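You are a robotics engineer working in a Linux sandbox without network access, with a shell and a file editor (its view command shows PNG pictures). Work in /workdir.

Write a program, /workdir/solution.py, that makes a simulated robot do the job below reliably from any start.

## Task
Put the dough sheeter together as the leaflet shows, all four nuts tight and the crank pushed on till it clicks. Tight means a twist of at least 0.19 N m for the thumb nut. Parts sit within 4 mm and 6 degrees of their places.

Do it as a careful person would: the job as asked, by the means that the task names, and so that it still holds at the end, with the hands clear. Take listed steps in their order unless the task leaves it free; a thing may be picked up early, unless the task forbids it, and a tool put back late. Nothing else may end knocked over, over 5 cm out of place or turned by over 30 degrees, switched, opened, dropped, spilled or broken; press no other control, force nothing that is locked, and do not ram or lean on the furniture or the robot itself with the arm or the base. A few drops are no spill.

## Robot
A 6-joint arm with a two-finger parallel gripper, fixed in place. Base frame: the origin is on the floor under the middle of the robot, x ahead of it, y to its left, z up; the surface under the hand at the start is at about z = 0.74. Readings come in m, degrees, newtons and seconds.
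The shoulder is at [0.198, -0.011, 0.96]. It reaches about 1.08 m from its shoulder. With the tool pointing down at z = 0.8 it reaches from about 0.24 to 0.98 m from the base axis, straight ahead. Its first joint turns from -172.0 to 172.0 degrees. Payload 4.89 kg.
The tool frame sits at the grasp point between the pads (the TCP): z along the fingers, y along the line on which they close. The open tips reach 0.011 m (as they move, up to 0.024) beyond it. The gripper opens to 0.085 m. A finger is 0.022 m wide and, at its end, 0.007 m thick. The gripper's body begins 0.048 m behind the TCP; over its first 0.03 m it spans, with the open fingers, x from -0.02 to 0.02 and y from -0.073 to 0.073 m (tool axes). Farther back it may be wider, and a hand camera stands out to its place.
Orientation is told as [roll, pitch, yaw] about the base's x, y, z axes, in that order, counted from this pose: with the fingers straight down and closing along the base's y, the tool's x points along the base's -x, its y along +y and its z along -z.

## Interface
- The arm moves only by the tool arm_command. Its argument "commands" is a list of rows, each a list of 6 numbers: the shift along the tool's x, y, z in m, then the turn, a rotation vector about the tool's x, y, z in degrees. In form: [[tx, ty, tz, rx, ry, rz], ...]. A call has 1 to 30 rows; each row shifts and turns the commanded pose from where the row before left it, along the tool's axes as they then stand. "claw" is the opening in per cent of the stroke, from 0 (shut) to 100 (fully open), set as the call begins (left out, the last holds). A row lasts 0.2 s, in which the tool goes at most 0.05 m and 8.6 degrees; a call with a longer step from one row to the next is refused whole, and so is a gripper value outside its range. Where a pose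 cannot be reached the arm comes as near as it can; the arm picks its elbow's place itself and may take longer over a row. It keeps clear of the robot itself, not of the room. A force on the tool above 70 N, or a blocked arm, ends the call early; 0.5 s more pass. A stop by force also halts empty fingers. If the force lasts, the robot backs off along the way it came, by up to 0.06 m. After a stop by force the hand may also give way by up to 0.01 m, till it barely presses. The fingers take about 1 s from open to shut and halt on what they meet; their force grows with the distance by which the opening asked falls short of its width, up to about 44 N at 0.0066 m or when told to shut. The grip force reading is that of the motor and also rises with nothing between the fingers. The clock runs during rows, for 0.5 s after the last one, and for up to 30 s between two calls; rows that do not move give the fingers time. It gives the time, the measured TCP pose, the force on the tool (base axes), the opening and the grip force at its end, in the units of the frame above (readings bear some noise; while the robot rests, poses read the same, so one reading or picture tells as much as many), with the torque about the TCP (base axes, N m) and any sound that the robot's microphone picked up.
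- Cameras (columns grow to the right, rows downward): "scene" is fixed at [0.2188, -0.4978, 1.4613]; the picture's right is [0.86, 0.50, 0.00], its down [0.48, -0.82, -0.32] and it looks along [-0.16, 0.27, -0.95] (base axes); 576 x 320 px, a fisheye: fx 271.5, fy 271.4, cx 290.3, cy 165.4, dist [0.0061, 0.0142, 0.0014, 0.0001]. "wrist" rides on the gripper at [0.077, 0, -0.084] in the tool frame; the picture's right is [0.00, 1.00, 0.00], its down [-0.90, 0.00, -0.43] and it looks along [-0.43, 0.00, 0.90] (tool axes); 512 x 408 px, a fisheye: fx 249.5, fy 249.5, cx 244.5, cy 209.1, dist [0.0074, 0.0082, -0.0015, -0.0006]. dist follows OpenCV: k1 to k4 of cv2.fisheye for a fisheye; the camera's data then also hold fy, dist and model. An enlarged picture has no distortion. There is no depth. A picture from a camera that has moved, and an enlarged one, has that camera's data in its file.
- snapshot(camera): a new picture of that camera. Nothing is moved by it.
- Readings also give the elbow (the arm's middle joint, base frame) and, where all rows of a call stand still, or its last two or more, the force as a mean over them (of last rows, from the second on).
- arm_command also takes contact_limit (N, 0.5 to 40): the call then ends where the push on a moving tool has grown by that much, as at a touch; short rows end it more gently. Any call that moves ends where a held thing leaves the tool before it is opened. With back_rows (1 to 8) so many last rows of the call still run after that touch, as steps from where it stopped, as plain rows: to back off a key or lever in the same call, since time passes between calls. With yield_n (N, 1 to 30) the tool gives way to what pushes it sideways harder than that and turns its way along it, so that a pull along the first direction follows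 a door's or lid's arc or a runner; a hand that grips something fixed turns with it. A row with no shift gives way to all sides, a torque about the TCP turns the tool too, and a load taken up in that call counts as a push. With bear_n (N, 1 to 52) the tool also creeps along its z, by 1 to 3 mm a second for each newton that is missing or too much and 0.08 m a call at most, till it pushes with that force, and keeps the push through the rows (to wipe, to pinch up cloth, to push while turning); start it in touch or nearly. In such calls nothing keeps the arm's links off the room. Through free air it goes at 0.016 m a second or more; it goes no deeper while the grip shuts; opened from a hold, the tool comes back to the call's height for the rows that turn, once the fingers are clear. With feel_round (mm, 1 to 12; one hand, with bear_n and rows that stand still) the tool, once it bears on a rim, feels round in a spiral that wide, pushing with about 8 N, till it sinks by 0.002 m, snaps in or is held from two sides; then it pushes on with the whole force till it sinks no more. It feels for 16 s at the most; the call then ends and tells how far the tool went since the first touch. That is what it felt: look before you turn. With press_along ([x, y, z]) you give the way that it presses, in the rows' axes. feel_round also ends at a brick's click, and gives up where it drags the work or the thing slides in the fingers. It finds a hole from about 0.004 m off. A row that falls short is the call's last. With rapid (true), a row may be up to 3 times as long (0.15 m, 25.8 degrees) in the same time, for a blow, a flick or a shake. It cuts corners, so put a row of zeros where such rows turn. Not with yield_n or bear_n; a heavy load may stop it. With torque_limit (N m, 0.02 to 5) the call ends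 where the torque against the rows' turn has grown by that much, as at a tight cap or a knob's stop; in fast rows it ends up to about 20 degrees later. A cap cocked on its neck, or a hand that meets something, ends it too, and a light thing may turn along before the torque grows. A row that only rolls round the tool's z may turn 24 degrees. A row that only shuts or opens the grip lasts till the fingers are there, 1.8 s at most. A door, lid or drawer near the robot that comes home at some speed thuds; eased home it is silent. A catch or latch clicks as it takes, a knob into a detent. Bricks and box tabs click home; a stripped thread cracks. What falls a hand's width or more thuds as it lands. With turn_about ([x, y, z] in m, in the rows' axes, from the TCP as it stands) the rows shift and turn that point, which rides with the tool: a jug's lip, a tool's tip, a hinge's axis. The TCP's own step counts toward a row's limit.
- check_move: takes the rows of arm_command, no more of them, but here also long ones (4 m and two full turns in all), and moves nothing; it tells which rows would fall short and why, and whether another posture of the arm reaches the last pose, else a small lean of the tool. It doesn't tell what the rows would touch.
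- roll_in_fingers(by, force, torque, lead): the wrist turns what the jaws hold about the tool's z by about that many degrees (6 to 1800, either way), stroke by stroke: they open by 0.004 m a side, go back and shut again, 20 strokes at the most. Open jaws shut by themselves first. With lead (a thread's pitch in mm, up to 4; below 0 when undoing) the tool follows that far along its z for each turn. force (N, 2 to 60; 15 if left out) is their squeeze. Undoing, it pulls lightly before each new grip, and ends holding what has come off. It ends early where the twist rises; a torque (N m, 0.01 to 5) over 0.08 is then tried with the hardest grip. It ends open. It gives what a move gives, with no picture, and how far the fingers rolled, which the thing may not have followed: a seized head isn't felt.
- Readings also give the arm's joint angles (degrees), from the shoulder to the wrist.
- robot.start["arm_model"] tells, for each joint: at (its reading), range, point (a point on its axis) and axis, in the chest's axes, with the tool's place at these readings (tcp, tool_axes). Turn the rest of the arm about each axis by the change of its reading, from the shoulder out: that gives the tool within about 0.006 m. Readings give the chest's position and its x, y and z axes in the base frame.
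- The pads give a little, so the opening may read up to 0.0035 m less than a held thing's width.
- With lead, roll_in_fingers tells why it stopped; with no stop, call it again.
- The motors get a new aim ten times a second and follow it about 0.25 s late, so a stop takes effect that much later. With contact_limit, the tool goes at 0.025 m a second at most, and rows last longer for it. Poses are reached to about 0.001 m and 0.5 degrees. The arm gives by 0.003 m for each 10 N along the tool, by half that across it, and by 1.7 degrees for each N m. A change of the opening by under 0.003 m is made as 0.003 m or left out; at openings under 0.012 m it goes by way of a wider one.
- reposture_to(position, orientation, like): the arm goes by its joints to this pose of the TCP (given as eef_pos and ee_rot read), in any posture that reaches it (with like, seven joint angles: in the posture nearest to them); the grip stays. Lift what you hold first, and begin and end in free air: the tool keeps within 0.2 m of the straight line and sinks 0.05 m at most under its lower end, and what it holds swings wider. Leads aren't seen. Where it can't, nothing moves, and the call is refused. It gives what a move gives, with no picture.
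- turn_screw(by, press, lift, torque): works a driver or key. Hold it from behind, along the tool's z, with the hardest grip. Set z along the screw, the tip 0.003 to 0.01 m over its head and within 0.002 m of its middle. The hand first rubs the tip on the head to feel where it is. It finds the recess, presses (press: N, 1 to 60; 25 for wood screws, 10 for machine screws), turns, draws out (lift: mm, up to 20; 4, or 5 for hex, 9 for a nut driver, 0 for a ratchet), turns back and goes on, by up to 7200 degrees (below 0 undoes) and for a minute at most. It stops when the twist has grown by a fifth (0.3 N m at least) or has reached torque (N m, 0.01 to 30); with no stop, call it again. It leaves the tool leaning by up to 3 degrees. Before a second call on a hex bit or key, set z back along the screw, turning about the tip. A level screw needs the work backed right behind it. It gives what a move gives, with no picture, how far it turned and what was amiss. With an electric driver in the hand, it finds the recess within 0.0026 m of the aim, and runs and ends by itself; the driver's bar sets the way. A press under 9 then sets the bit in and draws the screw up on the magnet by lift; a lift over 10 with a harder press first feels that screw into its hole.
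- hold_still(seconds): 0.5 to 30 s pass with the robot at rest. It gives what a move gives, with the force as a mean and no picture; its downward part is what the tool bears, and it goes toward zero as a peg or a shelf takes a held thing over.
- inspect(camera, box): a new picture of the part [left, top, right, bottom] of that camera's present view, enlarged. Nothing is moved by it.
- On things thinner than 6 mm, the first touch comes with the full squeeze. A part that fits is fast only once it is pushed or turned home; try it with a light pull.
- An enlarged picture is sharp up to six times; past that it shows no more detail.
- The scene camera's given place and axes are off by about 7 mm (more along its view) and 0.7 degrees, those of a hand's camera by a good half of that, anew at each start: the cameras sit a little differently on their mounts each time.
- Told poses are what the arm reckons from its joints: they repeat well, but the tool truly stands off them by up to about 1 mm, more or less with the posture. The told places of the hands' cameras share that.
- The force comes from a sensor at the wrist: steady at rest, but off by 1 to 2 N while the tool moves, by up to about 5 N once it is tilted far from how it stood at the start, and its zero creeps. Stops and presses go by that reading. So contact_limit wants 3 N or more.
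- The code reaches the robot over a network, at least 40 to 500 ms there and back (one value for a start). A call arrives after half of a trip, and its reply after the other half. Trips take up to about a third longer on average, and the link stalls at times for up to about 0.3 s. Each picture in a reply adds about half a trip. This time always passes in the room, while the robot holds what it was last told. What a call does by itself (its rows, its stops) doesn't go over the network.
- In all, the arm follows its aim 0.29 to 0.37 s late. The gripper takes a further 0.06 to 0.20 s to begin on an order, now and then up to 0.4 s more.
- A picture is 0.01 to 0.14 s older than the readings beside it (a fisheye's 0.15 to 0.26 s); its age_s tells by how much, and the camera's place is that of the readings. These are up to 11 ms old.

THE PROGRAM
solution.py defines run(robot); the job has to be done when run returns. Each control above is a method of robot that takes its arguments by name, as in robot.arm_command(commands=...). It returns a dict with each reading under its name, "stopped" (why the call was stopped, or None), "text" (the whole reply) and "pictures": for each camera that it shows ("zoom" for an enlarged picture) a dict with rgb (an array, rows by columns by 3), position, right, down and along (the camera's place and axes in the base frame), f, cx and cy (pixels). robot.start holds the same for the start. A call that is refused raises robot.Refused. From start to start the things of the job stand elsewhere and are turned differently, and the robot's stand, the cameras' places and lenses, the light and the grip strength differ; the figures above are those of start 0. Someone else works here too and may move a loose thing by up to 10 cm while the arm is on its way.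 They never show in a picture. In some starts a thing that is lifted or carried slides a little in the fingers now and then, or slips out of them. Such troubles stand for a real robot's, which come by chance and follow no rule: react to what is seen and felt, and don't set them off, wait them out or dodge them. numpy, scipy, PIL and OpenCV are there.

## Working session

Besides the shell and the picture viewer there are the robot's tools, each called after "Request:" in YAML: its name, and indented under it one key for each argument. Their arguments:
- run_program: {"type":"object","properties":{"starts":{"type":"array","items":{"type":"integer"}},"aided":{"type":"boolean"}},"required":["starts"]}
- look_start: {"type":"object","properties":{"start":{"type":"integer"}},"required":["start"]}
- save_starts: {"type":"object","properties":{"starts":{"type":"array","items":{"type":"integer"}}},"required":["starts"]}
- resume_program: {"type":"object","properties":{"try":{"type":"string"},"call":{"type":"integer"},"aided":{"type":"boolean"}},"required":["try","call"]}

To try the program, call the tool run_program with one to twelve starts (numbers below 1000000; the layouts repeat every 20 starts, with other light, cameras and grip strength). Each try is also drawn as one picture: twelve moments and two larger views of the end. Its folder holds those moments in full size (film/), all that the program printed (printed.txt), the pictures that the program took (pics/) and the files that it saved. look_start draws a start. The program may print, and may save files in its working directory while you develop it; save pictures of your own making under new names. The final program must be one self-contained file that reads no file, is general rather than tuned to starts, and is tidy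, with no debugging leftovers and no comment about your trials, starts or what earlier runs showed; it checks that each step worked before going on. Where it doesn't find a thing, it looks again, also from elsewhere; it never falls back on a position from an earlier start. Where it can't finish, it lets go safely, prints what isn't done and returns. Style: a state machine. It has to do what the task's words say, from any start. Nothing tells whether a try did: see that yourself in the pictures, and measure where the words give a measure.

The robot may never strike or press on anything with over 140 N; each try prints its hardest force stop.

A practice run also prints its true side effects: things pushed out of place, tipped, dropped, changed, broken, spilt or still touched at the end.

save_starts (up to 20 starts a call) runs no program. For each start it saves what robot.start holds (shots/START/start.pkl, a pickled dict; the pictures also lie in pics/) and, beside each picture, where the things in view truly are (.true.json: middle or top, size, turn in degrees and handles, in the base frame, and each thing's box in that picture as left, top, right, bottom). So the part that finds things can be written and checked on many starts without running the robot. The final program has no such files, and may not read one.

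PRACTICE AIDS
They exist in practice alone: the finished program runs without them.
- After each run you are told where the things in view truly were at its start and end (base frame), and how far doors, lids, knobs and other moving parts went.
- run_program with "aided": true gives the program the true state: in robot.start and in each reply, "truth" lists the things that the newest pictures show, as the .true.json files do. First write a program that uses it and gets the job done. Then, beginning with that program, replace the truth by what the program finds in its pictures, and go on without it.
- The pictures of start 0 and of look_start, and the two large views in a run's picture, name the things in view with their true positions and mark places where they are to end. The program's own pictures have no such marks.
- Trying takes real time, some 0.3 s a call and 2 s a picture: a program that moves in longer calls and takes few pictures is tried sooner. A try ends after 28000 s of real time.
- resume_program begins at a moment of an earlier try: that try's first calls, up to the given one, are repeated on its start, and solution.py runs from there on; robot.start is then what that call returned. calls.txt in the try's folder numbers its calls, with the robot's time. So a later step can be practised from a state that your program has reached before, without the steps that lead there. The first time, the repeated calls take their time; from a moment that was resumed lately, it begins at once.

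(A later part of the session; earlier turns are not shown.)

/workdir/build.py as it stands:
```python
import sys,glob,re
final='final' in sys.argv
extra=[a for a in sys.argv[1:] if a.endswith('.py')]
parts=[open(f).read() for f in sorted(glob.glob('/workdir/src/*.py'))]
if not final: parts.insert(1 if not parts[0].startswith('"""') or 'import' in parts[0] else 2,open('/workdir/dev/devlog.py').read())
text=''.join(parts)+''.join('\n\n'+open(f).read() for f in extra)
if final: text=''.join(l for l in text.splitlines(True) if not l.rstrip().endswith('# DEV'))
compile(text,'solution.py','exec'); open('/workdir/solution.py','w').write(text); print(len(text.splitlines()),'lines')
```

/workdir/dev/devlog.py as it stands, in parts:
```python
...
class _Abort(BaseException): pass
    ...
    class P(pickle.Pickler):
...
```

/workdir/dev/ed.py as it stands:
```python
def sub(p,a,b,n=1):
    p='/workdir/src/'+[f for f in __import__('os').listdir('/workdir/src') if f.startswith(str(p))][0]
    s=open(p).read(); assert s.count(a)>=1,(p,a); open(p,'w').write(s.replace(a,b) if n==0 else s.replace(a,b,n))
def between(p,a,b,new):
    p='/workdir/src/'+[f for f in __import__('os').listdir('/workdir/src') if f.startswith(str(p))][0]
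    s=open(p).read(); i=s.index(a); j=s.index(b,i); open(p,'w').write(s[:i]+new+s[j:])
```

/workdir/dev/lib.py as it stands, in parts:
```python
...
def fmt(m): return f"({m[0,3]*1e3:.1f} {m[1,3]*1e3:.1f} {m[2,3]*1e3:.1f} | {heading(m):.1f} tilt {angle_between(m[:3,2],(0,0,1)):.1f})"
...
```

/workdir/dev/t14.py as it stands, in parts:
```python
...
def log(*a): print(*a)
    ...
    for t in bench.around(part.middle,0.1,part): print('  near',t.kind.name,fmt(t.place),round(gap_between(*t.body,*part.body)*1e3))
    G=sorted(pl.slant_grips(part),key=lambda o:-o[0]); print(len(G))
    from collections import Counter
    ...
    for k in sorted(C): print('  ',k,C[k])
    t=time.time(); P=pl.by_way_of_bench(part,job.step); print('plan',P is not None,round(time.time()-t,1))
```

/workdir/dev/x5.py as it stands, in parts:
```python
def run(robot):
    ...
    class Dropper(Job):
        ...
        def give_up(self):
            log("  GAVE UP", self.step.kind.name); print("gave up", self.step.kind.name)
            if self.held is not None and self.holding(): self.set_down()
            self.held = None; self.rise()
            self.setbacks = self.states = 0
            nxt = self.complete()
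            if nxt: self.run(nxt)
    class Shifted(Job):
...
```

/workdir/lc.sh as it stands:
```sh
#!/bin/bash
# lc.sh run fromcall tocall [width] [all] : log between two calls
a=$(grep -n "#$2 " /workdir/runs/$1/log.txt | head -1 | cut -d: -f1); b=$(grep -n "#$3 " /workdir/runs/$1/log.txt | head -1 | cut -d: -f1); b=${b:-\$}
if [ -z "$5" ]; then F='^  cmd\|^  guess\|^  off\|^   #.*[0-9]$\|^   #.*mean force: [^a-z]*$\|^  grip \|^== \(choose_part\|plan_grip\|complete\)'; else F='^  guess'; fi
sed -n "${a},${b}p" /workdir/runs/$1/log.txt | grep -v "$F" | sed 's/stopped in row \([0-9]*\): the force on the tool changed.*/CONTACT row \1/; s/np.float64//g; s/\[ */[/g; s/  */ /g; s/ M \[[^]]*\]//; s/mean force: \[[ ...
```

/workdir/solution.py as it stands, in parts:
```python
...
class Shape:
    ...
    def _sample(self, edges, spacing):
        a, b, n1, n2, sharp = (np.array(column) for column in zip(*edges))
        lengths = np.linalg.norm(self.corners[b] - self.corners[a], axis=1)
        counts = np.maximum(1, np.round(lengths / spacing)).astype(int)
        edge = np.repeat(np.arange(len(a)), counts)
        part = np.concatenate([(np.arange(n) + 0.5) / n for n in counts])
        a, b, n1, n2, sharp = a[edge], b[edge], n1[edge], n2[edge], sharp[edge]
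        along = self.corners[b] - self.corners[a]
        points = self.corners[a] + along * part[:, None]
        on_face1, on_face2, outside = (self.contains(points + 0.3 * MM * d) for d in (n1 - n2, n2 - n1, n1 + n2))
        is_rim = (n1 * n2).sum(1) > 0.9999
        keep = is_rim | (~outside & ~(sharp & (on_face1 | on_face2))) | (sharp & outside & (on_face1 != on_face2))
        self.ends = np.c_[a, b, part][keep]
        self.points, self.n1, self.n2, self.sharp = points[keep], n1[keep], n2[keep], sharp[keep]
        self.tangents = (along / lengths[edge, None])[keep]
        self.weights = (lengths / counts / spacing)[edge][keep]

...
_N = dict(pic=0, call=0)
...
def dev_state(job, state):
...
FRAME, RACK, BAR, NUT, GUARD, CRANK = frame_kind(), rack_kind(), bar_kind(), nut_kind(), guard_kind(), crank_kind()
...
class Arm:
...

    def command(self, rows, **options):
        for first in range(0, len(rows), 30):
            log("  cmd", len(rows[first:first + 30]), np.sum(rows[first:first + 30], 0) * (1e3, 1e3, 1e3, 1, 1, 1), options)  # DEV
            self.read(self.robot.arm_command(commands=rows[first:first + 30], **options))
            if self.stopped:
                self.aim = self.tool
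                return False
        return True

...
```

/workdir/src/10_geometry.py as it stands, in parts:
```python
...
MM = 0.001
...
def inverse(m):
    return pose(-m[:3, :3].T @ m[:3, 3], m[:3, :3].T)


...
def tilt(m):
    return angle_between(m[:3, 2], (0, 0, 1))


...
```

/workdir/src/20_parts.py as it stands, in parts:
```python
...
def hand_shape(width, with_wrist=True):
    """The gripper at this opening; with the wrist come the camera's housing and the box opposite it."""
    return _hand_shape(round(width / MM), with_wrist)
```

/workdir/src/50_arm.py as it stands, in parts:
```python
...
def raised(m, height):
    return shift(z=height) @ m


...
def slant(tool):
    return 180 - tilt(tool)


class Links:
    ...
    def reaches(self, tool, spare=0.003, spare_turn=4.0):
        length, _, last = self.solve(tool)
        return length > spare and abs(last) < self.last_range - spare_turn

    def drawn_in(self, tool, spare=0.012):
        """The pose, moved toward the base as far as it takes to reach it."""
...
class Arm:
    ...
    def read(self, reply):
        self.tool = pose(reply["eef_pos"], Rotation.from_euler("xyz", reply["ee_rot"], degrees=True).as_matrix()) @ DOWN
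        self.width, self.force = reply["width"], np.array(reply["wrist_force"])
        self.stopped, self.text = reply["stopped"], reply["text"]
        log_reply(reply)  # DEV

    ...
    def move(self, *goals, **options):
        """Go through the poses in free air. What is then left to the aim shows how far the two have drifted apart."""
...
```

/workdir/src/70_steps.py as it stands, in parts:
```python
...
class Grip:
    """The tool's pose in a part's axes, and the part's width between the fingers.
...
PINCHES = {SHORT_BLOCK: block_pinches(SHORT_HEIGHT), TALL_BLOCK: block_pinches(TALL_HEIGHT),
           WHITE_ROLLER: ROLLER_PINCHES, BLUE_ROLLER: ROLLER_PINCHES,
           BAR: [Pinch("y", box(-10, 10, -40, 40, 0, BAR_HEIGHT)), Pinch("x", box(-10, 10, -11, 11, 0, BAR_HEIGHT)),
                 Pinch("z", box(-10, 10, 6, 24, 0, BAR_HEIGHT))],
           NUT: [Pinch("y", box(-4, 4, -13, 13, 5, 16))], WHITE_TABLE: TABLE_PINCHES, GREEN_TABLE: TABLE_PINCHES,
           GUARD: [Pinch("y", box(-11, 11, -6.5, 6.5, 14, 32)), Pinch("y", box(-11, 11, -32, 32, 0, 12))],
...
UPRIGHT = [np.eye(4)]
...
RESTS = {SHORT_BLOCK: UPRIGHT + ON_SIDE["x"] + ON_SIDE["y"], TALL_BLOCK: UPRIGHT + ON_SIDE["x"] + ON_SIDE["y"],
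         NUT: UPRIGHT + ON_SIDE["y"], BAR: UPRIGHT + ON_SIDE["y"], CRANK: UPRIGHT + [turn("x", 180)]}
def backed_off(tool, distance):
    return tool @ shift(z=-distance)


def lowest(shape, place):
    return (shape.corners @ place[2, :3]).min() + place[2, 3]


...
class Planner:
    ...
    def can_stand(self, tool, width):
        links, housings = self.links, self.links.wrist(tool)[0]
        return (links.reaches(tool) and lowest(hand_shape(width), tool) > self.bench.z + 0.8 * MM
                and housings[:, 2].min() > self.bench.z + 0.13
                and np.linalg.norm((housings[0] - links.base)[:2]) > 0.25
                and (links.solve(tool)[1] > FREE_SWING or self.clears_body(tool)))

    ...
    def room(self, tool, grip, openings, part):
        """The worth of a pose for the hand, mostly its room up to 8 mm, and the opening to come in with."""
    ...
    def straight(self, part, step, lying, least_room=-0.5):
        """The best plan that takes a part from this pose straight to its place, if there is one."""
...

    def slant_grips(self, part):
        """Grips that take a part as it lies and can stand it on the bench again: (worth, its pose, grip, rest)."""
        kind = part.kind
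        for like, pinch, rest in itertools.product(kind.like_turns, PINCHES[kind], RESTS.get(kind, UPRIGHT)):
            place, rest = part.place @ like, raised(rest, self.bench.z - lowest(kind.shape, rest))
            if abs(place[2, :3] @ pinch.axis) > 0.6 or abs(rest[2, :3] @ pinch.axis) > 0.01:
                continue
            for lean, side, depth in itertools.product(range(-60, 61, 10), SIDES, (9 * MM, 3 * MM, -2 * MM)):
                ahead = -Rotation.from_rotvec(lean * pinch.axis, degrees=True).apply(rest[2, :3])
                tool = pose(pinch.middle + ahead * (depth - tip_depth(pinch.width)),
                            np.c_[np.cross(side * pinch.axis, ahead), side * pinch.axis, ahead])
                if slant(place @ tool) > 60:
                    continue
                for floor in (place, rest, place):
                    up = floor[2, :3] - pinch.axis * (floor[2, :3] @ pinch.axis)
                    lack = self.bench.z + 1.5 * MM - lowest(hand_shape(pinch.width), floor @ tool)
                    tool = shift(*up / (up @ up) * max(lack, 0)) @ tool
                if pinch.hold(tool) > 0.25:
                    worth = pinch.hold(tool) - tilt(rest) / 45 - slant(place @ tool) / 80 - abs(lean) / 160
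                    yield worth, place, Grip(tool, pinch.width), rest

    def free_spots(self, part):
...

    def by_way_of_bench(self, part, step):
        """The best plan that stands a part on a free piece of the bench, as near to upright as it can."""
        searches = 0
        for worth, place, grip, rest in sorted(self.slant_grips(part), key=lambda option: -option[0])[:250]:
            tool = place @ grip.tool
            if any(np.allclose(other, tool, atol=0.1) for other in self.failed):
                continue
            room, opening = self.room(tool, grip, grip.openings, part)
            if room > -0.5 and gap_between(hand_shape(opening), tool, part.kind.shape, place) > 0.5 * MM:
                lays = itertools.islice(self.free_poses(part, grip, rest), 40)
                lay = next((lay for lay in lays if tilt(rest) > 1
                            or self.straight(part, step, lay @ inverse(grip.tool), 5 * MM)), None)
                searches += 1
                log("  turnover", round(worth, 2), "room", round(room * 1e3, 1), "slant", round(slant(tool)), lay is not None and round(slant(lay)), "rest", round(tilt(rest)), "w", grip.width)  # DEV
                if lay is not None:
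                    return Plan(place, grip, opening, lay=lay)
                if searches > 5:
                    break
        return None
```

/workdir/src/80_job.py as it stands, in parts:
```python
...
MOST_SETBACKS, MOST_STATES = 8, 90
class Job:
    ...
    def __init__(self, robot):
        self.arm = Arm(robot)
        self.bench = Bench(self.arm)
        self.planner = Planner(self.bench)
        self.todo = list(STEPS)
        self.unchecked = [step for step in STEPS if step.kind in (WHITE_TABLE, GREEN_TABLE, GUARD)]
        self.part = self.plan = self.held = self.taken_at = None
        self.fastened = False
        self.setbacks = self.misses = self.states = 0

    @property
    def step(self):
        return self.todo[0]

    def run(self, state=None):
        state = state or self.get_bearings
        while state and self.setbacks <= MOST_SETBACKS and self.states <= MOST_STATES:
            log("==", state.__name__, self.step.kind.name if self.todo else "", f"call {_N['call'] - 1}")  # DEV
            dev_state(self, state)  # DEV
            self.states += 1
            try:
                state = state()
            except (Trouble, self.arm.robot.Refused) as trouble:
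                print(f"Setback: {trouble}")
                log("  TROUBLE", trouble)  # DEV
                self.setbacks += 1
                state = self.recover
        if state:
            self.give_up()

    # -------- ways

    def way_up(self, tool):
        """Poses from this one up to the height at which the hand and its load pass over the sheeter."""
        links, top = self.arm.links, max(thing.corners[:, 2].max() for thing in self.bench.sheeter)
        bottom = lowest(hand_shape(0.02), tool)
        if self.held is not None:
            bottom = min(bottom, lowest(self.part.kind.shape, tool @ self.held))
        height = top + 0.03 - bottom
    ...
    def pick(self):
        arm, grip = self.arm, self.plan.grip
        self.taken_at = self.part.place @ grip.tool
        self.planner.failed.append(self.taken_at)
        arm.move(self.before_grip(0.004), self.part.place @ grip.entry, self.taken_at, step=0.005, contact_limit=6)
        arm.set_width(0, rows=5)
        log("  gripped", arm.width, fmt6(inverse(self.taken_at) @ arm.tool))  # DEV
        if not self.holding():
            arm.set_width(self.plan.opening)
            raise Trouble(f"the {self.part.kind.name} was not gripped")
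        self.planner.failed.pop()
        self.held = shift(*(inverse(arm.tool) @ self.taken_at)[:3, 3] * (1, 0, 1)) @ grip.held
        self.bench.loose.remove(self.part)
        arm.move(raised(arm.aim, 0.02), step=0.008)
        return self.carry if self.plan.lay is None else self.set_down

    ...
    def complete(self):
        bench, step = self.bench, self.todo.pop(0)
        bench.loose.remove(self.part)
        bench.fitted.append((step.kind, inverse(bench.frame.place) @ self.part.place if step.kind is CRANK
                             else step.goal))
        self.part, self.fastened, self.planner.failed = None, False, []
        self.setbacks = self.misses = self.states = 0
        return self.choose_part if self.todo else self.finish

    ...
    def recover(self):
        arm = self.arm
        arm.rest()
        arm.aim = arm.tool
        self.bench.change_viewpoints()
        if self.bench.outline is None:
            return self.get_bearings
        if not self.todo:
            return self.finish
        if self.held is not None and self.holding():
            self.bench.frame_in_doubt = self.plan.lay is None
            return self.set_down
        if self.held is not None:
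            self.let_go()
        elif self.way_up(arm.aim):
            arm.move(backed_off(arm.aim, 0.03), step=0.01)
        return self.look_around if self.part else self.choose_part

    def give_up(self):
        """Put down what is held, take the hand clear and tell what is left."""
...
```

```bash
cd /workdir && grep -n "INJECT\|TROUBLE" -B2 runs/028_start0/log.txt | grep "INJECT\|TROUBLE\|#" | cut -c1-210; echo; grep -n "TROUBLE the arm" -B3 runs/028_start1/log.txt | grep -v "^--" | cut -c1-230 | tail -16; ./lc.sh 028_start1 255 420 140 | grep -v "^ thumb\|^ clamp\|^== look\|^p.* track" | head -50
```

```text
192:  INJECT shift short block 0.089 (434.9 -436.2 739.9 | -135.2 tilt 0.1)
283-   #108 t=208.8 [0.2395, -0.4098, 0.7948] [-0.1, -0.1, -145.2] F [0.1, 0.8, -0.5] M [-0.1, 0.03, -0.02] w 0.0 10.9 q6 61.5 stopped in row 5: the held thing left the tool; the commanded pose is now the measu
284:  TROUBLE the arm was stopped: stopped in row 5: the held thing left the tool; the commanded pose is now the measured one
412:  INJECT shift white roller 0.029 (435.0 -435.9 740.1 | -134.9 tilt 0.1)
417-   #161 t=314.1 [0.4325, -0.4585, 0.9113] [-0.3, 0.7, 47.1] F [0.3, 0.8, -2.8] M [-0.12, 0.11, 0.01] w 0.0432 42.7 q6 -110.9 stopped in row 11: the force on the tool changed by as much as was asked; the com
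418:  TROUBLE the arm was stopped: stopped in row 11: the force on the tool changed by as much as was asked; the commanded pose now lies on the row's line, as far along as the tool got
568-   #220 t=434.5 [0.353, -0.681, 0.9652] [-0.2, -0.3, -57.3] F [0.2, 1.1, -0.5] M [-0.15, 0.03, 0.0] w 0.0 34.6 q6 -19.7 heard: thud stopped in row 13: the held thing left the tool; the commanded pose is now
569:  TROUBLE the arm was stopped: stopped in row 13: the held thing left the tool; the commanded pose is now the measured one
953:  INJECT shift clamp bar 0.053 (434.9 -435.6 739.9 | -135.0 tilt 0.2)
1177:  INJECT shift thumb nut 0.022 (434.7 -435.9 740.0 | -135.0 tilt 0.0)
1179-   #452 t=904.1 [0.5813, -0.3263, 0.9123] [-0.1, -0.2, -22.3] F [0.3, 1.3, -0.6] M [-0.17, 0.04, -0.02] w 0.0 23.0 q6 -22.3 stopped in row 6: the held thing left the tool; the commanded pose is now the mea
1180:  TROUBLE the arm was stopped: stopped in row 6: the held thing left the tool; the commanded pose is now the measured one
1435:  INJECT shift white dough table 0.068 (434.7 -436.2 739.8 | -135.1 tilt 0.1)
1651:  INJECT shift finger guard 0.068 (434.6 -436.1 739.4 | -135.0 tilt 0.1)
1807:  INJECT shift crank 0.074 (434.8 -436.1 739.8 | -135.0 tilt 0.2)
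1812-   #702 t=1540.0 [0.349, -0.4655, 0.9096] [-0.2, -0.3, -129.7] F [-2.6, 3.1, -1.4] M [-0.11, 0.01, 0.0] w 0.022 44.3 q6 57.6 stopped in row 15: the force on the tool changed by as much as was asked; the co
1813:  TROUBLE the arm was stopped: stopped in row 15: the force on the tool changed by as much as was asked; the commanded pose now lies on the row's line, as far along as the tool got
1904-   #740 t=1619.1 [0.3095, -0.3528, 0.9625] [0.1, 0.0, -129.0] F [0.0, 1.3, -0.5] M [-0.17, -0.02, 0.0] w 0.0 35.2 q6 56.1 heard: thud, thud stopped in row 12: the held thing left the tool; the commanded po
1905:  TROUBLE the arm was stopped: stopped in row 12: the held thing left the tool; the commanded pose is now the measured one

342-  gripped 0.0281 [-0.14 -0.23 -0.17 -0.1  -0.1  -0.04]
343-  cmd 5 [ -0.01   0.01 -20.     0.     0.     0.  ] {}
344-   #136 t=296.3 [0.3915, -0.1874, 0.795] [0.1, -0.1, -29.5] F [0.0, 0.1, 0.0] M [0.0, -0.01, -0.02] w 0.0 11.3 q6 -20.7 stopped in row 5: the held thing left the tool; the commanded pose is now the measured one
345:  TROUBLE the arm was stopped: stopped in row 5: the held thing left the tool; the commanded pose is now the measured one
2371-  off [ 1.28  0.12  0.2   0.07 -0.19 -0.02]
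2372-  cmd 30 [-55.9   36.38 123.95  -0.02   0.06   0.01] {'contact_limit': 8}
2373-   #975 t=2087.5 [0.4045, -0.2564, 0.8321] [-16.8, 22.9, 22.7] F [2.7, -1.0, -1.4] M [0.16, 0.41, -0.21] w 0.0219 37.5 q6 -67.0 stopped in row 28: the force on the tool changed by as much as was asked; the commanded pose now 
2374:  TROUBLE the arm was stopped: stopped in row 28: the force on the tool changed by as much as was asked; the commanded pose now lies on the row's line, as far along as the tool got
2380-  off [ 0.43  0.34  0.66 -0.03 -0.09 -0.05]
2381-  cmd 30 [-55.68  36.28 123.81   0.01   0.03   0.02] {'contact_limit': 8}
2382-   #978 t=2097.4 [0.4043, -0.2557, 0.8298] [-16.8, 23.1, 22.9] F [3.6, -0.6, -1.6] M [0.16, 0.47, -0.19] w 0.0219 37.8 q6 -67.0 stopped in row 28: the force on the tool changed by as much as was asked; the commanded pose now 
2383:  TROUBLE the arm was stopped: stopped in row 28: the force on the tool changed by as much as was asked; the commanded pose now lies on the row's line, as far along as the tool got
2389-  off [ 0.07 -0.16  0.42 -0.14  0.18  0.16]
2390-  cmd 30 [-55.65  36.42 123.85   0.04  -0.05  -0.05] {'contact_limit': 8}
2391-   #981 t=2107.3 [0.4049, -0.2557, 0.8296] [-17.2, 23.0, 22.4] F [3.5, -0.3, -1.4] M [0.16, 0.41, -0.14] w 0.0219 37.8 q6 -66.5 stopped in row 28: the force on the tool changed by as much as was asked; the commanded pose now 
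2392:  TROUBLE the arm was stopped: stopped in row 28: the force on the tool changed by as much as was asked; the commanded pose now lies on the row's line, as far along as the tool got
== approach clamp bar call 255
== pick clamp bar call 261
 gripped 0.0801 [-0.6 0.54 -0.82 -0.1 0.1 0.14]
== carry clamp bar call 264
 INJECT drop clamp bar 0.122
 #266 t=577.0 [0.5163, -0.3034, 0.9179] [3.9, 3.3, -122.1] F [0.5, 0.2, 0.3] w 0.0852 0.1 q6 72.5 heard: thud
 TROUBLE the held thing left the tool
== recover clamp bar call 267
p64 p65 p66  spot [545.72 -296.83 751.48]
p67 p68 p69  identify 72 
 turnover -1.15 room 7.7 slant 1 0 rest 90 w 0.08
== approach clamp bar call 289
== pick clamp bar call 295
 gripped 0.0801 [0.1 0.47 0.23 -0.02 0.18 0.08]
== set_down clamp bar call 298
p72  held raw 0.94 [-0.27 -0.03 1.12 -0.13 1.57 -0.12]
 held 0.94 [0.61 -0.06 0.24 -0.13 1.57 -0.12]
 #304 t=653.9 [0.5475, -0.2879, 0.7549] [-0.2, -1.3, 179.8] F [1.0, -0.7, 0.7] w 0.0801 37.4 q6 136.3 CONTACT row 16
p73 p74 p75  identify 72 
 turnover -1.15 room 7.6 slant 0 0 rest 90 w 0.08
== approach clamp bar call 317
== pick clamp bar call 324
 gripped 0.0801 [-0.13 0.47 0.45 -0. 0.28 -0.22]
== set_down clamp bar call 327
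p78  held raw 0.96 [-0.38 -0.12 1.11 -0.29 0.93 0.22]
 held 0.96 [0.51 -0.16 0.23 -0.29 0.93 0.22]
 #333 t=717.4 [0.5464, -0.2876, 0.7545] [-0.3, -1.0, 179.9] F [1.2, -1.3, 1.4] w 0.0801 37.4 q6 136.0 CONTACT row 16
p79 p80 p81  identify 72 
 turnover -1.15 room 7.9 slant 0 0 rest 90 w 0.08
== approach clamp bar call 346
== pick clamp bar call 352
 gripped 0.0801 [0.44 -0.16 -0.29 0.27 0.17 -0.2 ]
== set_down clamp bar call 355
p84  held raw 0.79 [0.07 -0.42 -0.14 0.44 -2.46 0.74]
 held 0.79 [-0.1 -0.41 0.05 0.44 -2.46 0.74]
 #361 t=779.3 [0.5389, -0.2924, 0.7551] [0.4, 2.3, -119.5] F [0.5, -0.4, 1.1] w 0.0801 37.6 q6 73.2 CONTACT row 16
p85 p86 p87  identify 72 
 turnover -1.15 room 7.8 slant 1 0 rest 90 w 0.08
== approach clamp bar call 374
== pick clamp bar call 380
 gripped 0.0801 [0.02 0.3 0.39 -0.25 -0.05 -0.08]
== set_down clamp bar call 383
p90  held raw 0.81 [-0.23 -0.18 0.77 -0.08 -1.07 0.26]
 held 0.81 [0.26 -0.2 0.21 -0.08 -1.07 0.26]
 #389 t=845.9 [0.5476, -0.2878, 0.755] [0.0, 1.1, 0.4] F [0.4, -0.6, 0.9] w 0.0801 37.5 q6 -44.2 CONTACT row 16
p91 p92 p93  identify 72 
 turnover -1.15 room 7.6 slant 0 0 rest 90 w 0.08
== approach clamp bar call 402
== pick clamp bar call 408
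 gripped 0.0801 [0.2 -0. -0.27 0.13 0.13 -0.08]
```

```bash
cd /workdir && grep "fell short" -B5 runs/028_start7/log.txt | grep "turnover\|#" | cut -c1-300 | head -8; grep -n "no room" -B7 runs/028_start10/log.txt | grep "==\|guard 0" | head -4; grep -n "no room" -B7 runs/028_start4/log.txt | grep "==\|block 0" | head -4; ./lc.sh 028_start1 950 1000 150 | head -30
```

```text
   #78 t=161.3 [0.4067, -0.7371, 0.803] [-0.1, -28.1, 80.5] F [-1.7, -2.3, 0.7] M [0.24, -0.24, -0.07] w 0.046 0.1 q6 -160.3 out of reach, approached as far as the arm can: row 6 (row 6: joint 3 at its end (1 is at the shoulder); short by 0.005 m and 0.0 degrees)
   #79 t=162.8 [0.4066, -0.7372, 0.8031] [-0.1, -28.0, 80.5] F [-1.4, -2.7, 0.7] M [0.28, -0.2, -0.04] w 0.046 0.0 q6 -160.3 mean force: [-1.62, -2.48, 0.72]
   #80 t=164.2 [0.4054, -0.7381, 0.8068] [-0.2, -27.9, 80.6] F [-1.4, -2.9, 0.3] M [0.35, -0.21, -0.05] w 0.046 0.1 q6 -160.4 out of reach, approached as far as the arm can: row 2 (row 2: joint 3 at its end (1 is at the shoulder); short by 0.005 m and 0.0 degrees)
   #81 t=165.6 [0.4054, -0.738, 0.8067] [-0.2, -27.9, 80.6] F [-1.3, -2.6, 0.2] M [0.31, -0.19, -0.05] w 0.046 0.0 q6 -160.4 mean force: [-1.25, -2.66, 0.21]
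   #82 t=167.1 [0.4048, -0.7388, 0.8104] [-0.6, -27.8, 80.8] F [-1.0, -2.4, 0.0] M [0.3, -0.16, -0.03] w 0.046 0.1 q6 -160.6 out of reach, approached as far as the arm can: row 2 (row 2: joint 3 at its end (1 is at the shoulder); short by 0.007 m and 0.0 degrees)
   #83 t=168.5 [0.4048, -0.739, 0.8106] [-0.6, -27.7, 80.8] F [-1.0, -2.4, 0.3] M [0.27, -0.17, -0.03] w 0.046 0.0 q6 -160.6 mean force: [-1.05, -2.4, 0.12]
   #84 t=169.9 [0.4039, -0.7396, 0.8147] [-0.7, -27.6, 80.8] F [-1.5, -2.4, 0.2] M [0.28, -0.21, -0.06] w 0.046 0.1 q6 -160.6 out of reach, approached as far as the arm can: row 2 (row 2: joint 3 at its end (1 is at the shoulder); short by 0.007 m and 0.0 degrees)
1069-    finger guard 0.56 300 (351.4 -776.2 771.9 | 176.3 tilt 179.3) 
1070-    finger guard 0.45 81 (350.9 -776.2 760.1 | 176.2 tilt 0.2) 
1071-    finger guard 0.41 24 (350.8 -778.7 773.8 | -3.4 tilt 163.4)
1072-== plan_grip finger guard call 440
1452-    tall block 0.73 509 (272.9 -371.0 753.7 | 91.3 tilt 89.3) 
1453-    tall block 0.68 400 (225.9 -372.1 754.3 | 91.3 tilt 90.7) 
1454-    tall block 0.45 80 (273.1 -371.0 754.7 | 11.5 tilt 90.4)
1455-== plan_grip tall block call 594
p209 p210  identify 31 
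 crank 0.30 -56 (451.3 -382.8 756.9 | 25.5 tilt 8.9)
 spot [414.41 -262.93 755.13]
p211 p212 p213  identify 51 
 crank 0.46 53 (394.8 -266.7 760.2 | 23.9 tilt 151.8) 
 crank 0.34 -53 (395.9 -267.4 756.0 | 25.4 tilt 165.9) 
 crank 0.24 -142 (395.6 -268.1 752.3 | 26.7 tilt 177.3)
== approach crank call 964
p214  track crank 0.54 [-0.19 -1.03 -0.01 0.41 crank 0.18 [28.06 -10.48 -5.32
== pick crank call 968
 gripped 0.0219 [0.52 0.04 -0.28 0.41 0.07 -0.2 ]
== carry crank call 971
p215  held raw 0.77 [-2.56 -0.2 1.94 -2.95 -3.96 -0.02]
 held 0.77 [-0.93 0.23 0.46 -2.95 -3.96 -0.02]
 RECOVERED crank
 #975 t=2087.5 [0.4045, -0.2564, 0.8321] [-16.8, 22.9, 22.7] F [2.7, -1.0, -1.4] w 0.0219 37.5 q6 -67.0 CONTACT row 28
 TROUBLE the arm was stopped: CONTACT row 28
== recover crank call 975
== set_down crank call 976
 #978 t=2097.4 [0.4043, -0.2557, 0.8298] [-16.8, 23.1, 22.9] F [3.6, -0.6, -1.6] w 0.0219 37.8 q6 -67.0 CONTACT row 28
 TROUBLE the arm was stopped: CONTACT row 28
== recover crank call 978
== set_down crank call 979
 #981 t=2107.3 [0.4049, -0.2557, 0.8296] [-17.2, 23.0, 22.4] F [3.5, -0.3, -1.4] w 0.0219 37.8 q6 -66.5 CONTACT row 28
 TROUBLE the arm was stopped: CONTACT row 28
== recover crank call 981
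== set_down crank call 982
 #986 t=2122.6 [0.4045, -0.2555, 0.7788] [-16.5, 23.1, 22.7] F [3.3, -0.2, -1.2] w 0.0219 37.8 q6 -66.7 CONTACT row 16
== look_again crank call 988
p216 p217 p218  identify 61 
```

```bash
cd /workdir && python3 dev/t14.py 028_start4 594; python3 dev/t14.py 028_start1 289; python3 dev/t14.py 028_start1 317; grep -n "no room" -B1 runs/028_start9/log.txt | head -2
```

```text
tall block (272.9 -371.0 753.7 | 91.3 tilt 89.3) [[-0.02, -0.01, -1.0], [1.0, 0.0, -0.02], [0.0, -1.0, 0.01]] low 0.04129312043432698 r 0.4474569169498732 -56.13084754669467
  near short block (257.0 -403.1 739.9 | 122.6 tilt 0.0) -1
  near crank (272.4 -343.1 750.9 | -74.0 tilt 0.5) -7
174
   (True, 'room', 0, 27) 36
   (True, 'room', 90, 27) 138
plan False 37.2
clamp bar (552.9 -289.8 751.3 | 34.0 tilt 89.2) [[0.01, -0.68, -0.73], [0.01, 0.73, -0.68], [1.0, 0.0, 0.01]] low 1.0761010891632283 r 0.6205521987256277 -28.650866953449604
  near frame (441.3 -437.7 740.1 | -130.3 tilt 0.0) 58
  near roller rest (582.7 -125.2 740.1 | -105.2 tilt 0.0) 45
  near blue roller (541.6 -114.2 771.1 | -105.1 tilt 0.0) 33
  near white roller (622.4 -136.6 771.1 | -105.0 tilt 0.0) 49
  near thumb nut (629.0 -297.1 740.1 | 0.0 tilt 0.0) 38
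282
   (False, 'hous', 90, 11) 6
   (False, 'ok', 90, 11) 2
   (False, 'reach', 90, 11) 14
   (False, 'room', 90, 80) 8
   (False, 'self', 90, 11) 2
   (True, 'ok', 90, 11) 37
   (True, 'ok', 90, 80) 52
   (True, 'reach', 90, 11) 58
   (True, 'room', 0, 80) 18
   (True, 'room', 90, 80) 66
   (True, 'self', 90, 11) 19
  turnover -1.15 room 7.7 slant 1 0 rest 90 w 0.08
plan True 2.7
clamp bar (552.6 -287.5 750.8 | -93.6 tilt 90.0) [[-0.0, 0.01, -1.0], [-0.01, 1.0, 0.01], [1.0, 0.01, -0.0]] low 0.4045416504241395 r 0.612808575717435 -27.968422135176677
  near frame (441.3 -437.7 740.1 | -130.3 tilt 0.0) 35
  near roller rest (582.7 -125.2 740.1 | -105.2 tilt 0.0) 35
  near blue roller (541.6 -114.2 771.1 | -105.1 tilt 0.0) 26
  near white roller (622.4 -136.6 771.1 | -105.0 tilt 0.0) 33
  near thumb nut (629.0 -297.1 740.1 | 0.0 tilt 0.0) 64
276
   (False, 'hous', 90, 11) 6
   (False, 'hous', 90, 80) 2
   (False, 'room', 90, 11) 12
   (False, 'room', 90, 80) 6
   (True, 'hous', 0, 80) 4
   (True, 'hous', 90, 80) 4
   (True, 'ok', 90, 11) 46
   (True, 'ok', 90, 80) 86
   (True, 'room', 0, 80) 8
   (True, 'room', 90, 11) 57
   (True, 'room', 90, 80) 28
   (True, 'self', 90, 11) 17
  turnover -1.15 room 7.6 slant 0 0 rest 90 w 0.08
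plan True 1.1
1722-== plan_grip thumb nut call 701
1723:  TROUBLE there is no room to grip the thumb nut
```

```bash
cd /workdir && cat > /tmp/e7.py <<'EOF'
exec(open('/workdir/dev/ed.py').read())
sub(70,'''    def slant_grips(self, part):
        """Grips that take a part as it lies and can stand it on the bench again: (worth, its pose, grip, rest)."""
        kind = part.kind
        for like, pinch, rest in itertools.product(kind.like_turns, PINCHES[kind], RESTS.get(kind, UPRIGHT)):
            place, rest = part.place @ like, raised(rest, self.bench.z - lowest(kind.shape, rest))
''','''    def slant_grips(self, kind, lying):
        """Grips that take a part as it lies and can stand it on the bench again: (its pose, grip, rest), best first."""
        options = []
        for like, pinch, rest in itertools.product(kind.like_turns, PINCHES[kind], RESTS.get(kind, UPRIGHT)):
            place, rest = lying @ like, raised(rest, self.bench.z - lowest(kind.shape, rest))
''')
sub(70,'''                    yield worth, place, Grip(tool, pinch.width), rest
''','''                    options.append((worth, place, Grip(tool, pinch.width), rest))
        return [option[1:] for option in sorted(options, key=lambda option: -option[0])[:250]]
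''')
between(70,'    def by_way_of_bench(self, part, step):','            tool = place @ grip.tool\n','''    def leads_on(self, part, step, lying):
        """Whether there would be good room to take the part from this pose, to its place or else to stand it up."""
        if self.straight(part, step, lying, 5 * MM):
            return True
        ways = [(place @ grip.tool, grip) for place, grip, rest in self.slant_grips(part.kind, lying)
                if tilt(rest) < tilt(lying) - 1]
        return any(self.room(tool, grip, grip.openings[:1], part)[0] > 5 * MM for tool, grip in ways[:12])

    def by_way_of_bench(self, part, step):
        """The best plan that stands a part on a free piece of the bench, as near to upright as it can."""
        searches = 0
        for place, grip, rest in self.slant_grips(part.kind, part.place):
''')
sub(70,'''                lay = next((lay for lay in lays if tilt(rest) > 1
                            or self.straight(part, step, lay @ inverse(grip.tool), 5 * MM)), None)
''','''                lay = next((lay for lay in lays if self.leads_on(part, step, lay @ inverse(grip.tool))), None)
''')
sub(70,'log("  turnover", round(worth, 2), "room"','log("  turnover", "room"')
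sub(70,'''        return (links.reaches(tool) and lowest(hand_shape(width), tool) > self.bench.z + 0.8 * MM
''','''        return (links.reaches(tool) and links.reaches(backed_off(tool, min(slant(tool), 60) * 1.5 * MM), 0)
                and lowest(hand_shape(width), tool) > self.bench.z + 0.8 * MM
''')
sub(80,'''            arm.move(backed_off(arm.aim, 0.03), step=0.01)
        return self.look_around if''','''            arm.move(arm.links.drawn_in(backed_off(arm.aim, 0.03), 0.002), step=0.01)
        return self.look_around if''')
sub(80,'''        self.planner.failed.append(self.taken_at)
''','')
sub(80,'''        self.planner.failed.pop()
''','')
sub(80,'''        self.part, self.fastened, self.planner.failed = None, False, []
''','''        self.part, self.plan, self.fastened, self.planner.failed = None, None, False, []
''')
sub(80,'''        elif self.way_up(arm.aim):
            arm.move(arm.links''','''        elif self.plan:
            self.planner.failed.append(self.plan.place @ self.plan.grip.tool)
        if self.way_up(arm.aim):
            arm.move(arm.links''')
EOF
python3 /tmp/e7.py; sed -n '/def recover/,/def give_up/p' src/80_job.py
python3 - <<'EOF'
s=open('/workdir/dev/t14.py').read()
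i=s.index('    G=sorted'); j=s.index('    t=time.time()')
open('/workdir/dev/t14.py','w').write(s[:i]+s[j:].replace("P is not None,","P is not None, P and fmt(P.lay@inverse(P.grip.tool)),").replace("by_way_of_bench(part,job.step);","by_way_of_bench(part,job.step);"))
EOF
for a in "028_start1 289" "028_start1 317" "027_start1 219" "027_start7 793" "027_start9 847" "027_start10 151" "028_start7 75"; do echo $a; python3 dev/t14.py $a | grep "turnover\|plan"; done
```

```text
    def recover(self):
        arm = self.arm
        arm.rest()
        arm.aim = arm.tool
        self.bench.change_viewpoints()
        if self.bench.outline is None:
            return self.get_bearings
        if not self.todo:
            return self.finish
        if self.held is not None and self.holding():
            self.bench.frame_in_doubt = self.plan.lay is None
            return self.set_down
        if self.held is not None:
            self.let_go()
        elif self.plan:
            self.planner.failed.append(self.plan.place @ self.plan.grip.tool)
        if self.way_up(arm.aim):
            arm.move(arm.links.drawn_in(backed_off(arm.aim, 0.03), 0.002), step=0.01)
        return self.look_around if self.part else self.choose_part

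    def give_up(self):
028_start1 289
  turnover room 7.7 slant 1 0 rest 90 w 0.08
plan True (531.5 -282.1 750.1 | 150.0 tilt 90.0) 7.1
028_start1 317
  turnover room 7.6 slant 0 0 rest 90 w 0.08
plan True (531.5 -282.1 750.1 | 150.0 tilt 90.0) 6.1
027_start1 219
  turnover room 2.1 slant 16 20 rest 90 w 0.08
plan True (722.1 -203.0 750.0 | 57.8 tilt 90.0) 30.7
027_start7 793
  turnover room 7.6 slant 29 60 rest 90 w 0.026000000000000002
plan True (252.8 -494.5 751.7 | -63.8 tilt 90.0) 4.9
027_start9 847
  turnover room -1.0 slant 10 10 rest 90 w 0.0274
plan True (264.7 -458.5 753.6 | 30.2 tilt 90.0) 11.2
027_start10 151
  turnover room 7.9 slant 30 60 rest 0 w 0.0274
plan True (493.9 -175.0 739.6 | -150.0 tilt 0.0) 4.0
028_start7 75
```

```bash
cd /workdir && cat > /tmp/e8.py <<'EOF'
exec(open('/workdir/dev/ed.py').read())
between(80,'    def run(self, state=None):','    # -------- ways','''    def run(self):
        while self.state and self.setbacks <= MOST_SETBACKS and self.states <= MOST_STATES:
            log("==", self.state.__name__, self.step.kind.name if self.todo else "", f"call {_N['call'] - 1}")  # DEV
            dev_state(self, self.state)  # DEV
            self.states += 1
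            try:
                self.state = self.state()
            except (Trouble, self.arm.robot.Refused) as trouble:
                print(f"Setback: {trouble}")
                log("  TROUBLE", trouble)  # DEV
                self.setbacks += 1
                self.state = self.recover
        if self.state:
            self.give_up()

''')
sub(80,'''        self.setbacks = self.misses = self.states = 0

    @property''','''        self.setbacks = self.misses = self.states = 0
        self.state = self.get_bearings

    @property''')
sub(10,'self.ends = np.c_[a, b, part][keep]','self.ends = np.c_[a, b, part][keep]  # DEV')
s=open('/workdir/dev/x5.py').read().replace("if nxt: self.run(nxt)","if nxt: self.state = nxt; self.run()"); open('/workdir/dev/x5.py','w').write(s)
EOF
python3 /tmp/e8.py; python3 build.py final; awk 'length>120{print FILENAME":"FNR": "$0}' solution.py; python3 dev/undefined.py | grep -v "unused local"; python3 build.py; grep -n "fastened" src/80_job.py
```

```text
1973 lines
solution.py:1385:         self.points = np.array([p for b in boxes for p in itertools.product(*np.linspace(b.min(0), b.max(0), 7).T)]) * MM
unused globals {'run'}
unknown attrs {'astype'}
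unused attrs {'fit', 'share', 'force', 'misfits', 'worth', 'moved'}
2052 lines
19:        self.fastened = False
152:        if part.kind is NUT and self.step.is_met_by(place, THREAD_LENGTH) and not self.fastened:
272:        self.fastened = "snap" in self.arm.text
297:            if not self.fastened:
299:                self.fastened = "snap" in arm.text
300:                log("  push", round(self.left_to_go() * 1e3, 1), arm.force, self.fastened)  # DEV
302:        if not self.fastened:
323:        log("  nut", round(nut.score, 2), round(height * 1e3, 1), self.fastened)  # DEV
326:        if self.fastened and height < 2 * MM:
329:        self.fastened = arm.roll(1080, THREAD_PITCH, NUT_TORQUE)
359:        self.part, self.plan, self.fastened, self.planner.failed = None, None, False, []
```

```bash
cd /workdir && cat > /tmp/e9.py <<'EOF'
exec(open('/workdir/dev/ed.py').read())
sub(70,'''        self.points = np.array([p for b in boxes for p in itertools.product(*np.linspace(b.min(0), b.max(0), 7).T)]) * MM
''','''        self.points = np.vstack([list(itertools.product(*np.linspace(b.min(0), b.max(0), 7).T)) for b in boxes]) * MM
''')
sub(50,'''        self.width, self.force = reply["width"], np.array(reply["wrist_force"])
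        self.stopped, self.text = reply["stopped"], reply["text"]
''','''        self.width, self.stopped, self.text = reply["width"], reply["stopped"], reply["text"]
        self.force = np.array(reply["wrist_force"])  # DEV
''')
EOF
python3 /tmp/e9.py; grep -h -i "snap\|click" runs/02[48]_*/log.txt | sed 's/.*q6 [-0-9.]* //' | cut -c1-160 | sort | uniq -c | sort -rn | head; grep -h -A1 "feel_round': " runs/0*/log.txt | grep "#" | sed 's/.*q6 [-0-9.]* //' | sed 's/[0-9.]\+/N/g' | cut -c1-200 | sort | uniq -c | sort -rn | head -8;  python3 build.py
```

```text
     13 heard: snap
      9 mean force: [-N, N, N] the tool went since the first touch: [-N, N, -N] stopped in row N: it sank and bears again, or is held from two sides; the commanded pose is now the measured one
      4 mean force: [N, N, -N] the tool went since the first touch: [-N, N, N]
      4 mean force: [N, N, -N] the tool went since the first touch: [-N, N, -N]
      2 mean force: [-N, N, N] the tool went since the first touch: [N, N, -N] stopped in row N: it sank and bears again, or is held from two sides; the commanded pose is now the measured one
      2 mean force: [-N, N, N] the tool went since the first touch: [-N, N, -N]
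      1 mean force: [N, N, N] the tool went since the first touch: [N, N, -N] stopped in row N: it sank and bears again, or is held from two sides; the commanded pose is now the measured one
      1 mean force: [N, N, N] the tool went since the first touch: [-N, N, -N] stopped in row N: it sank and bears again, or is held from two sides; the commanded pose is now the measured one
      1 mean force: [-N, N, N] the tool went since the first touch: [-N, N, N] stopped in row N: it sank and bears again, or is held from two sides; the commanded pose is now the measured one
2052 lines
```

```bash
cd /workdir && cat > /tmp/e10.py <<'EOF'
exec(open('/workdir/dev/ed.py').read())
sub(50,'''    def command(self, rows, **options):''','''    @property
    def heard_click(self):
        return any("snap" in line.partition("heard")[2] for line in self.text.splitlines())

    def command(self, rows, **options):''')
sub(80,'self.fastened = "snap" in self.arm.text','self.fastened = step.kind is CRANK and self.arm.heard_click')
sub(80,'self.fastened = "snap" in arm.text','self.fastened = arm.heard_click')
EOF
python3 /tmp/e10.py; python3 build.py; cp solution.py old/dev_029.py
```

```text
2056 lines
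```

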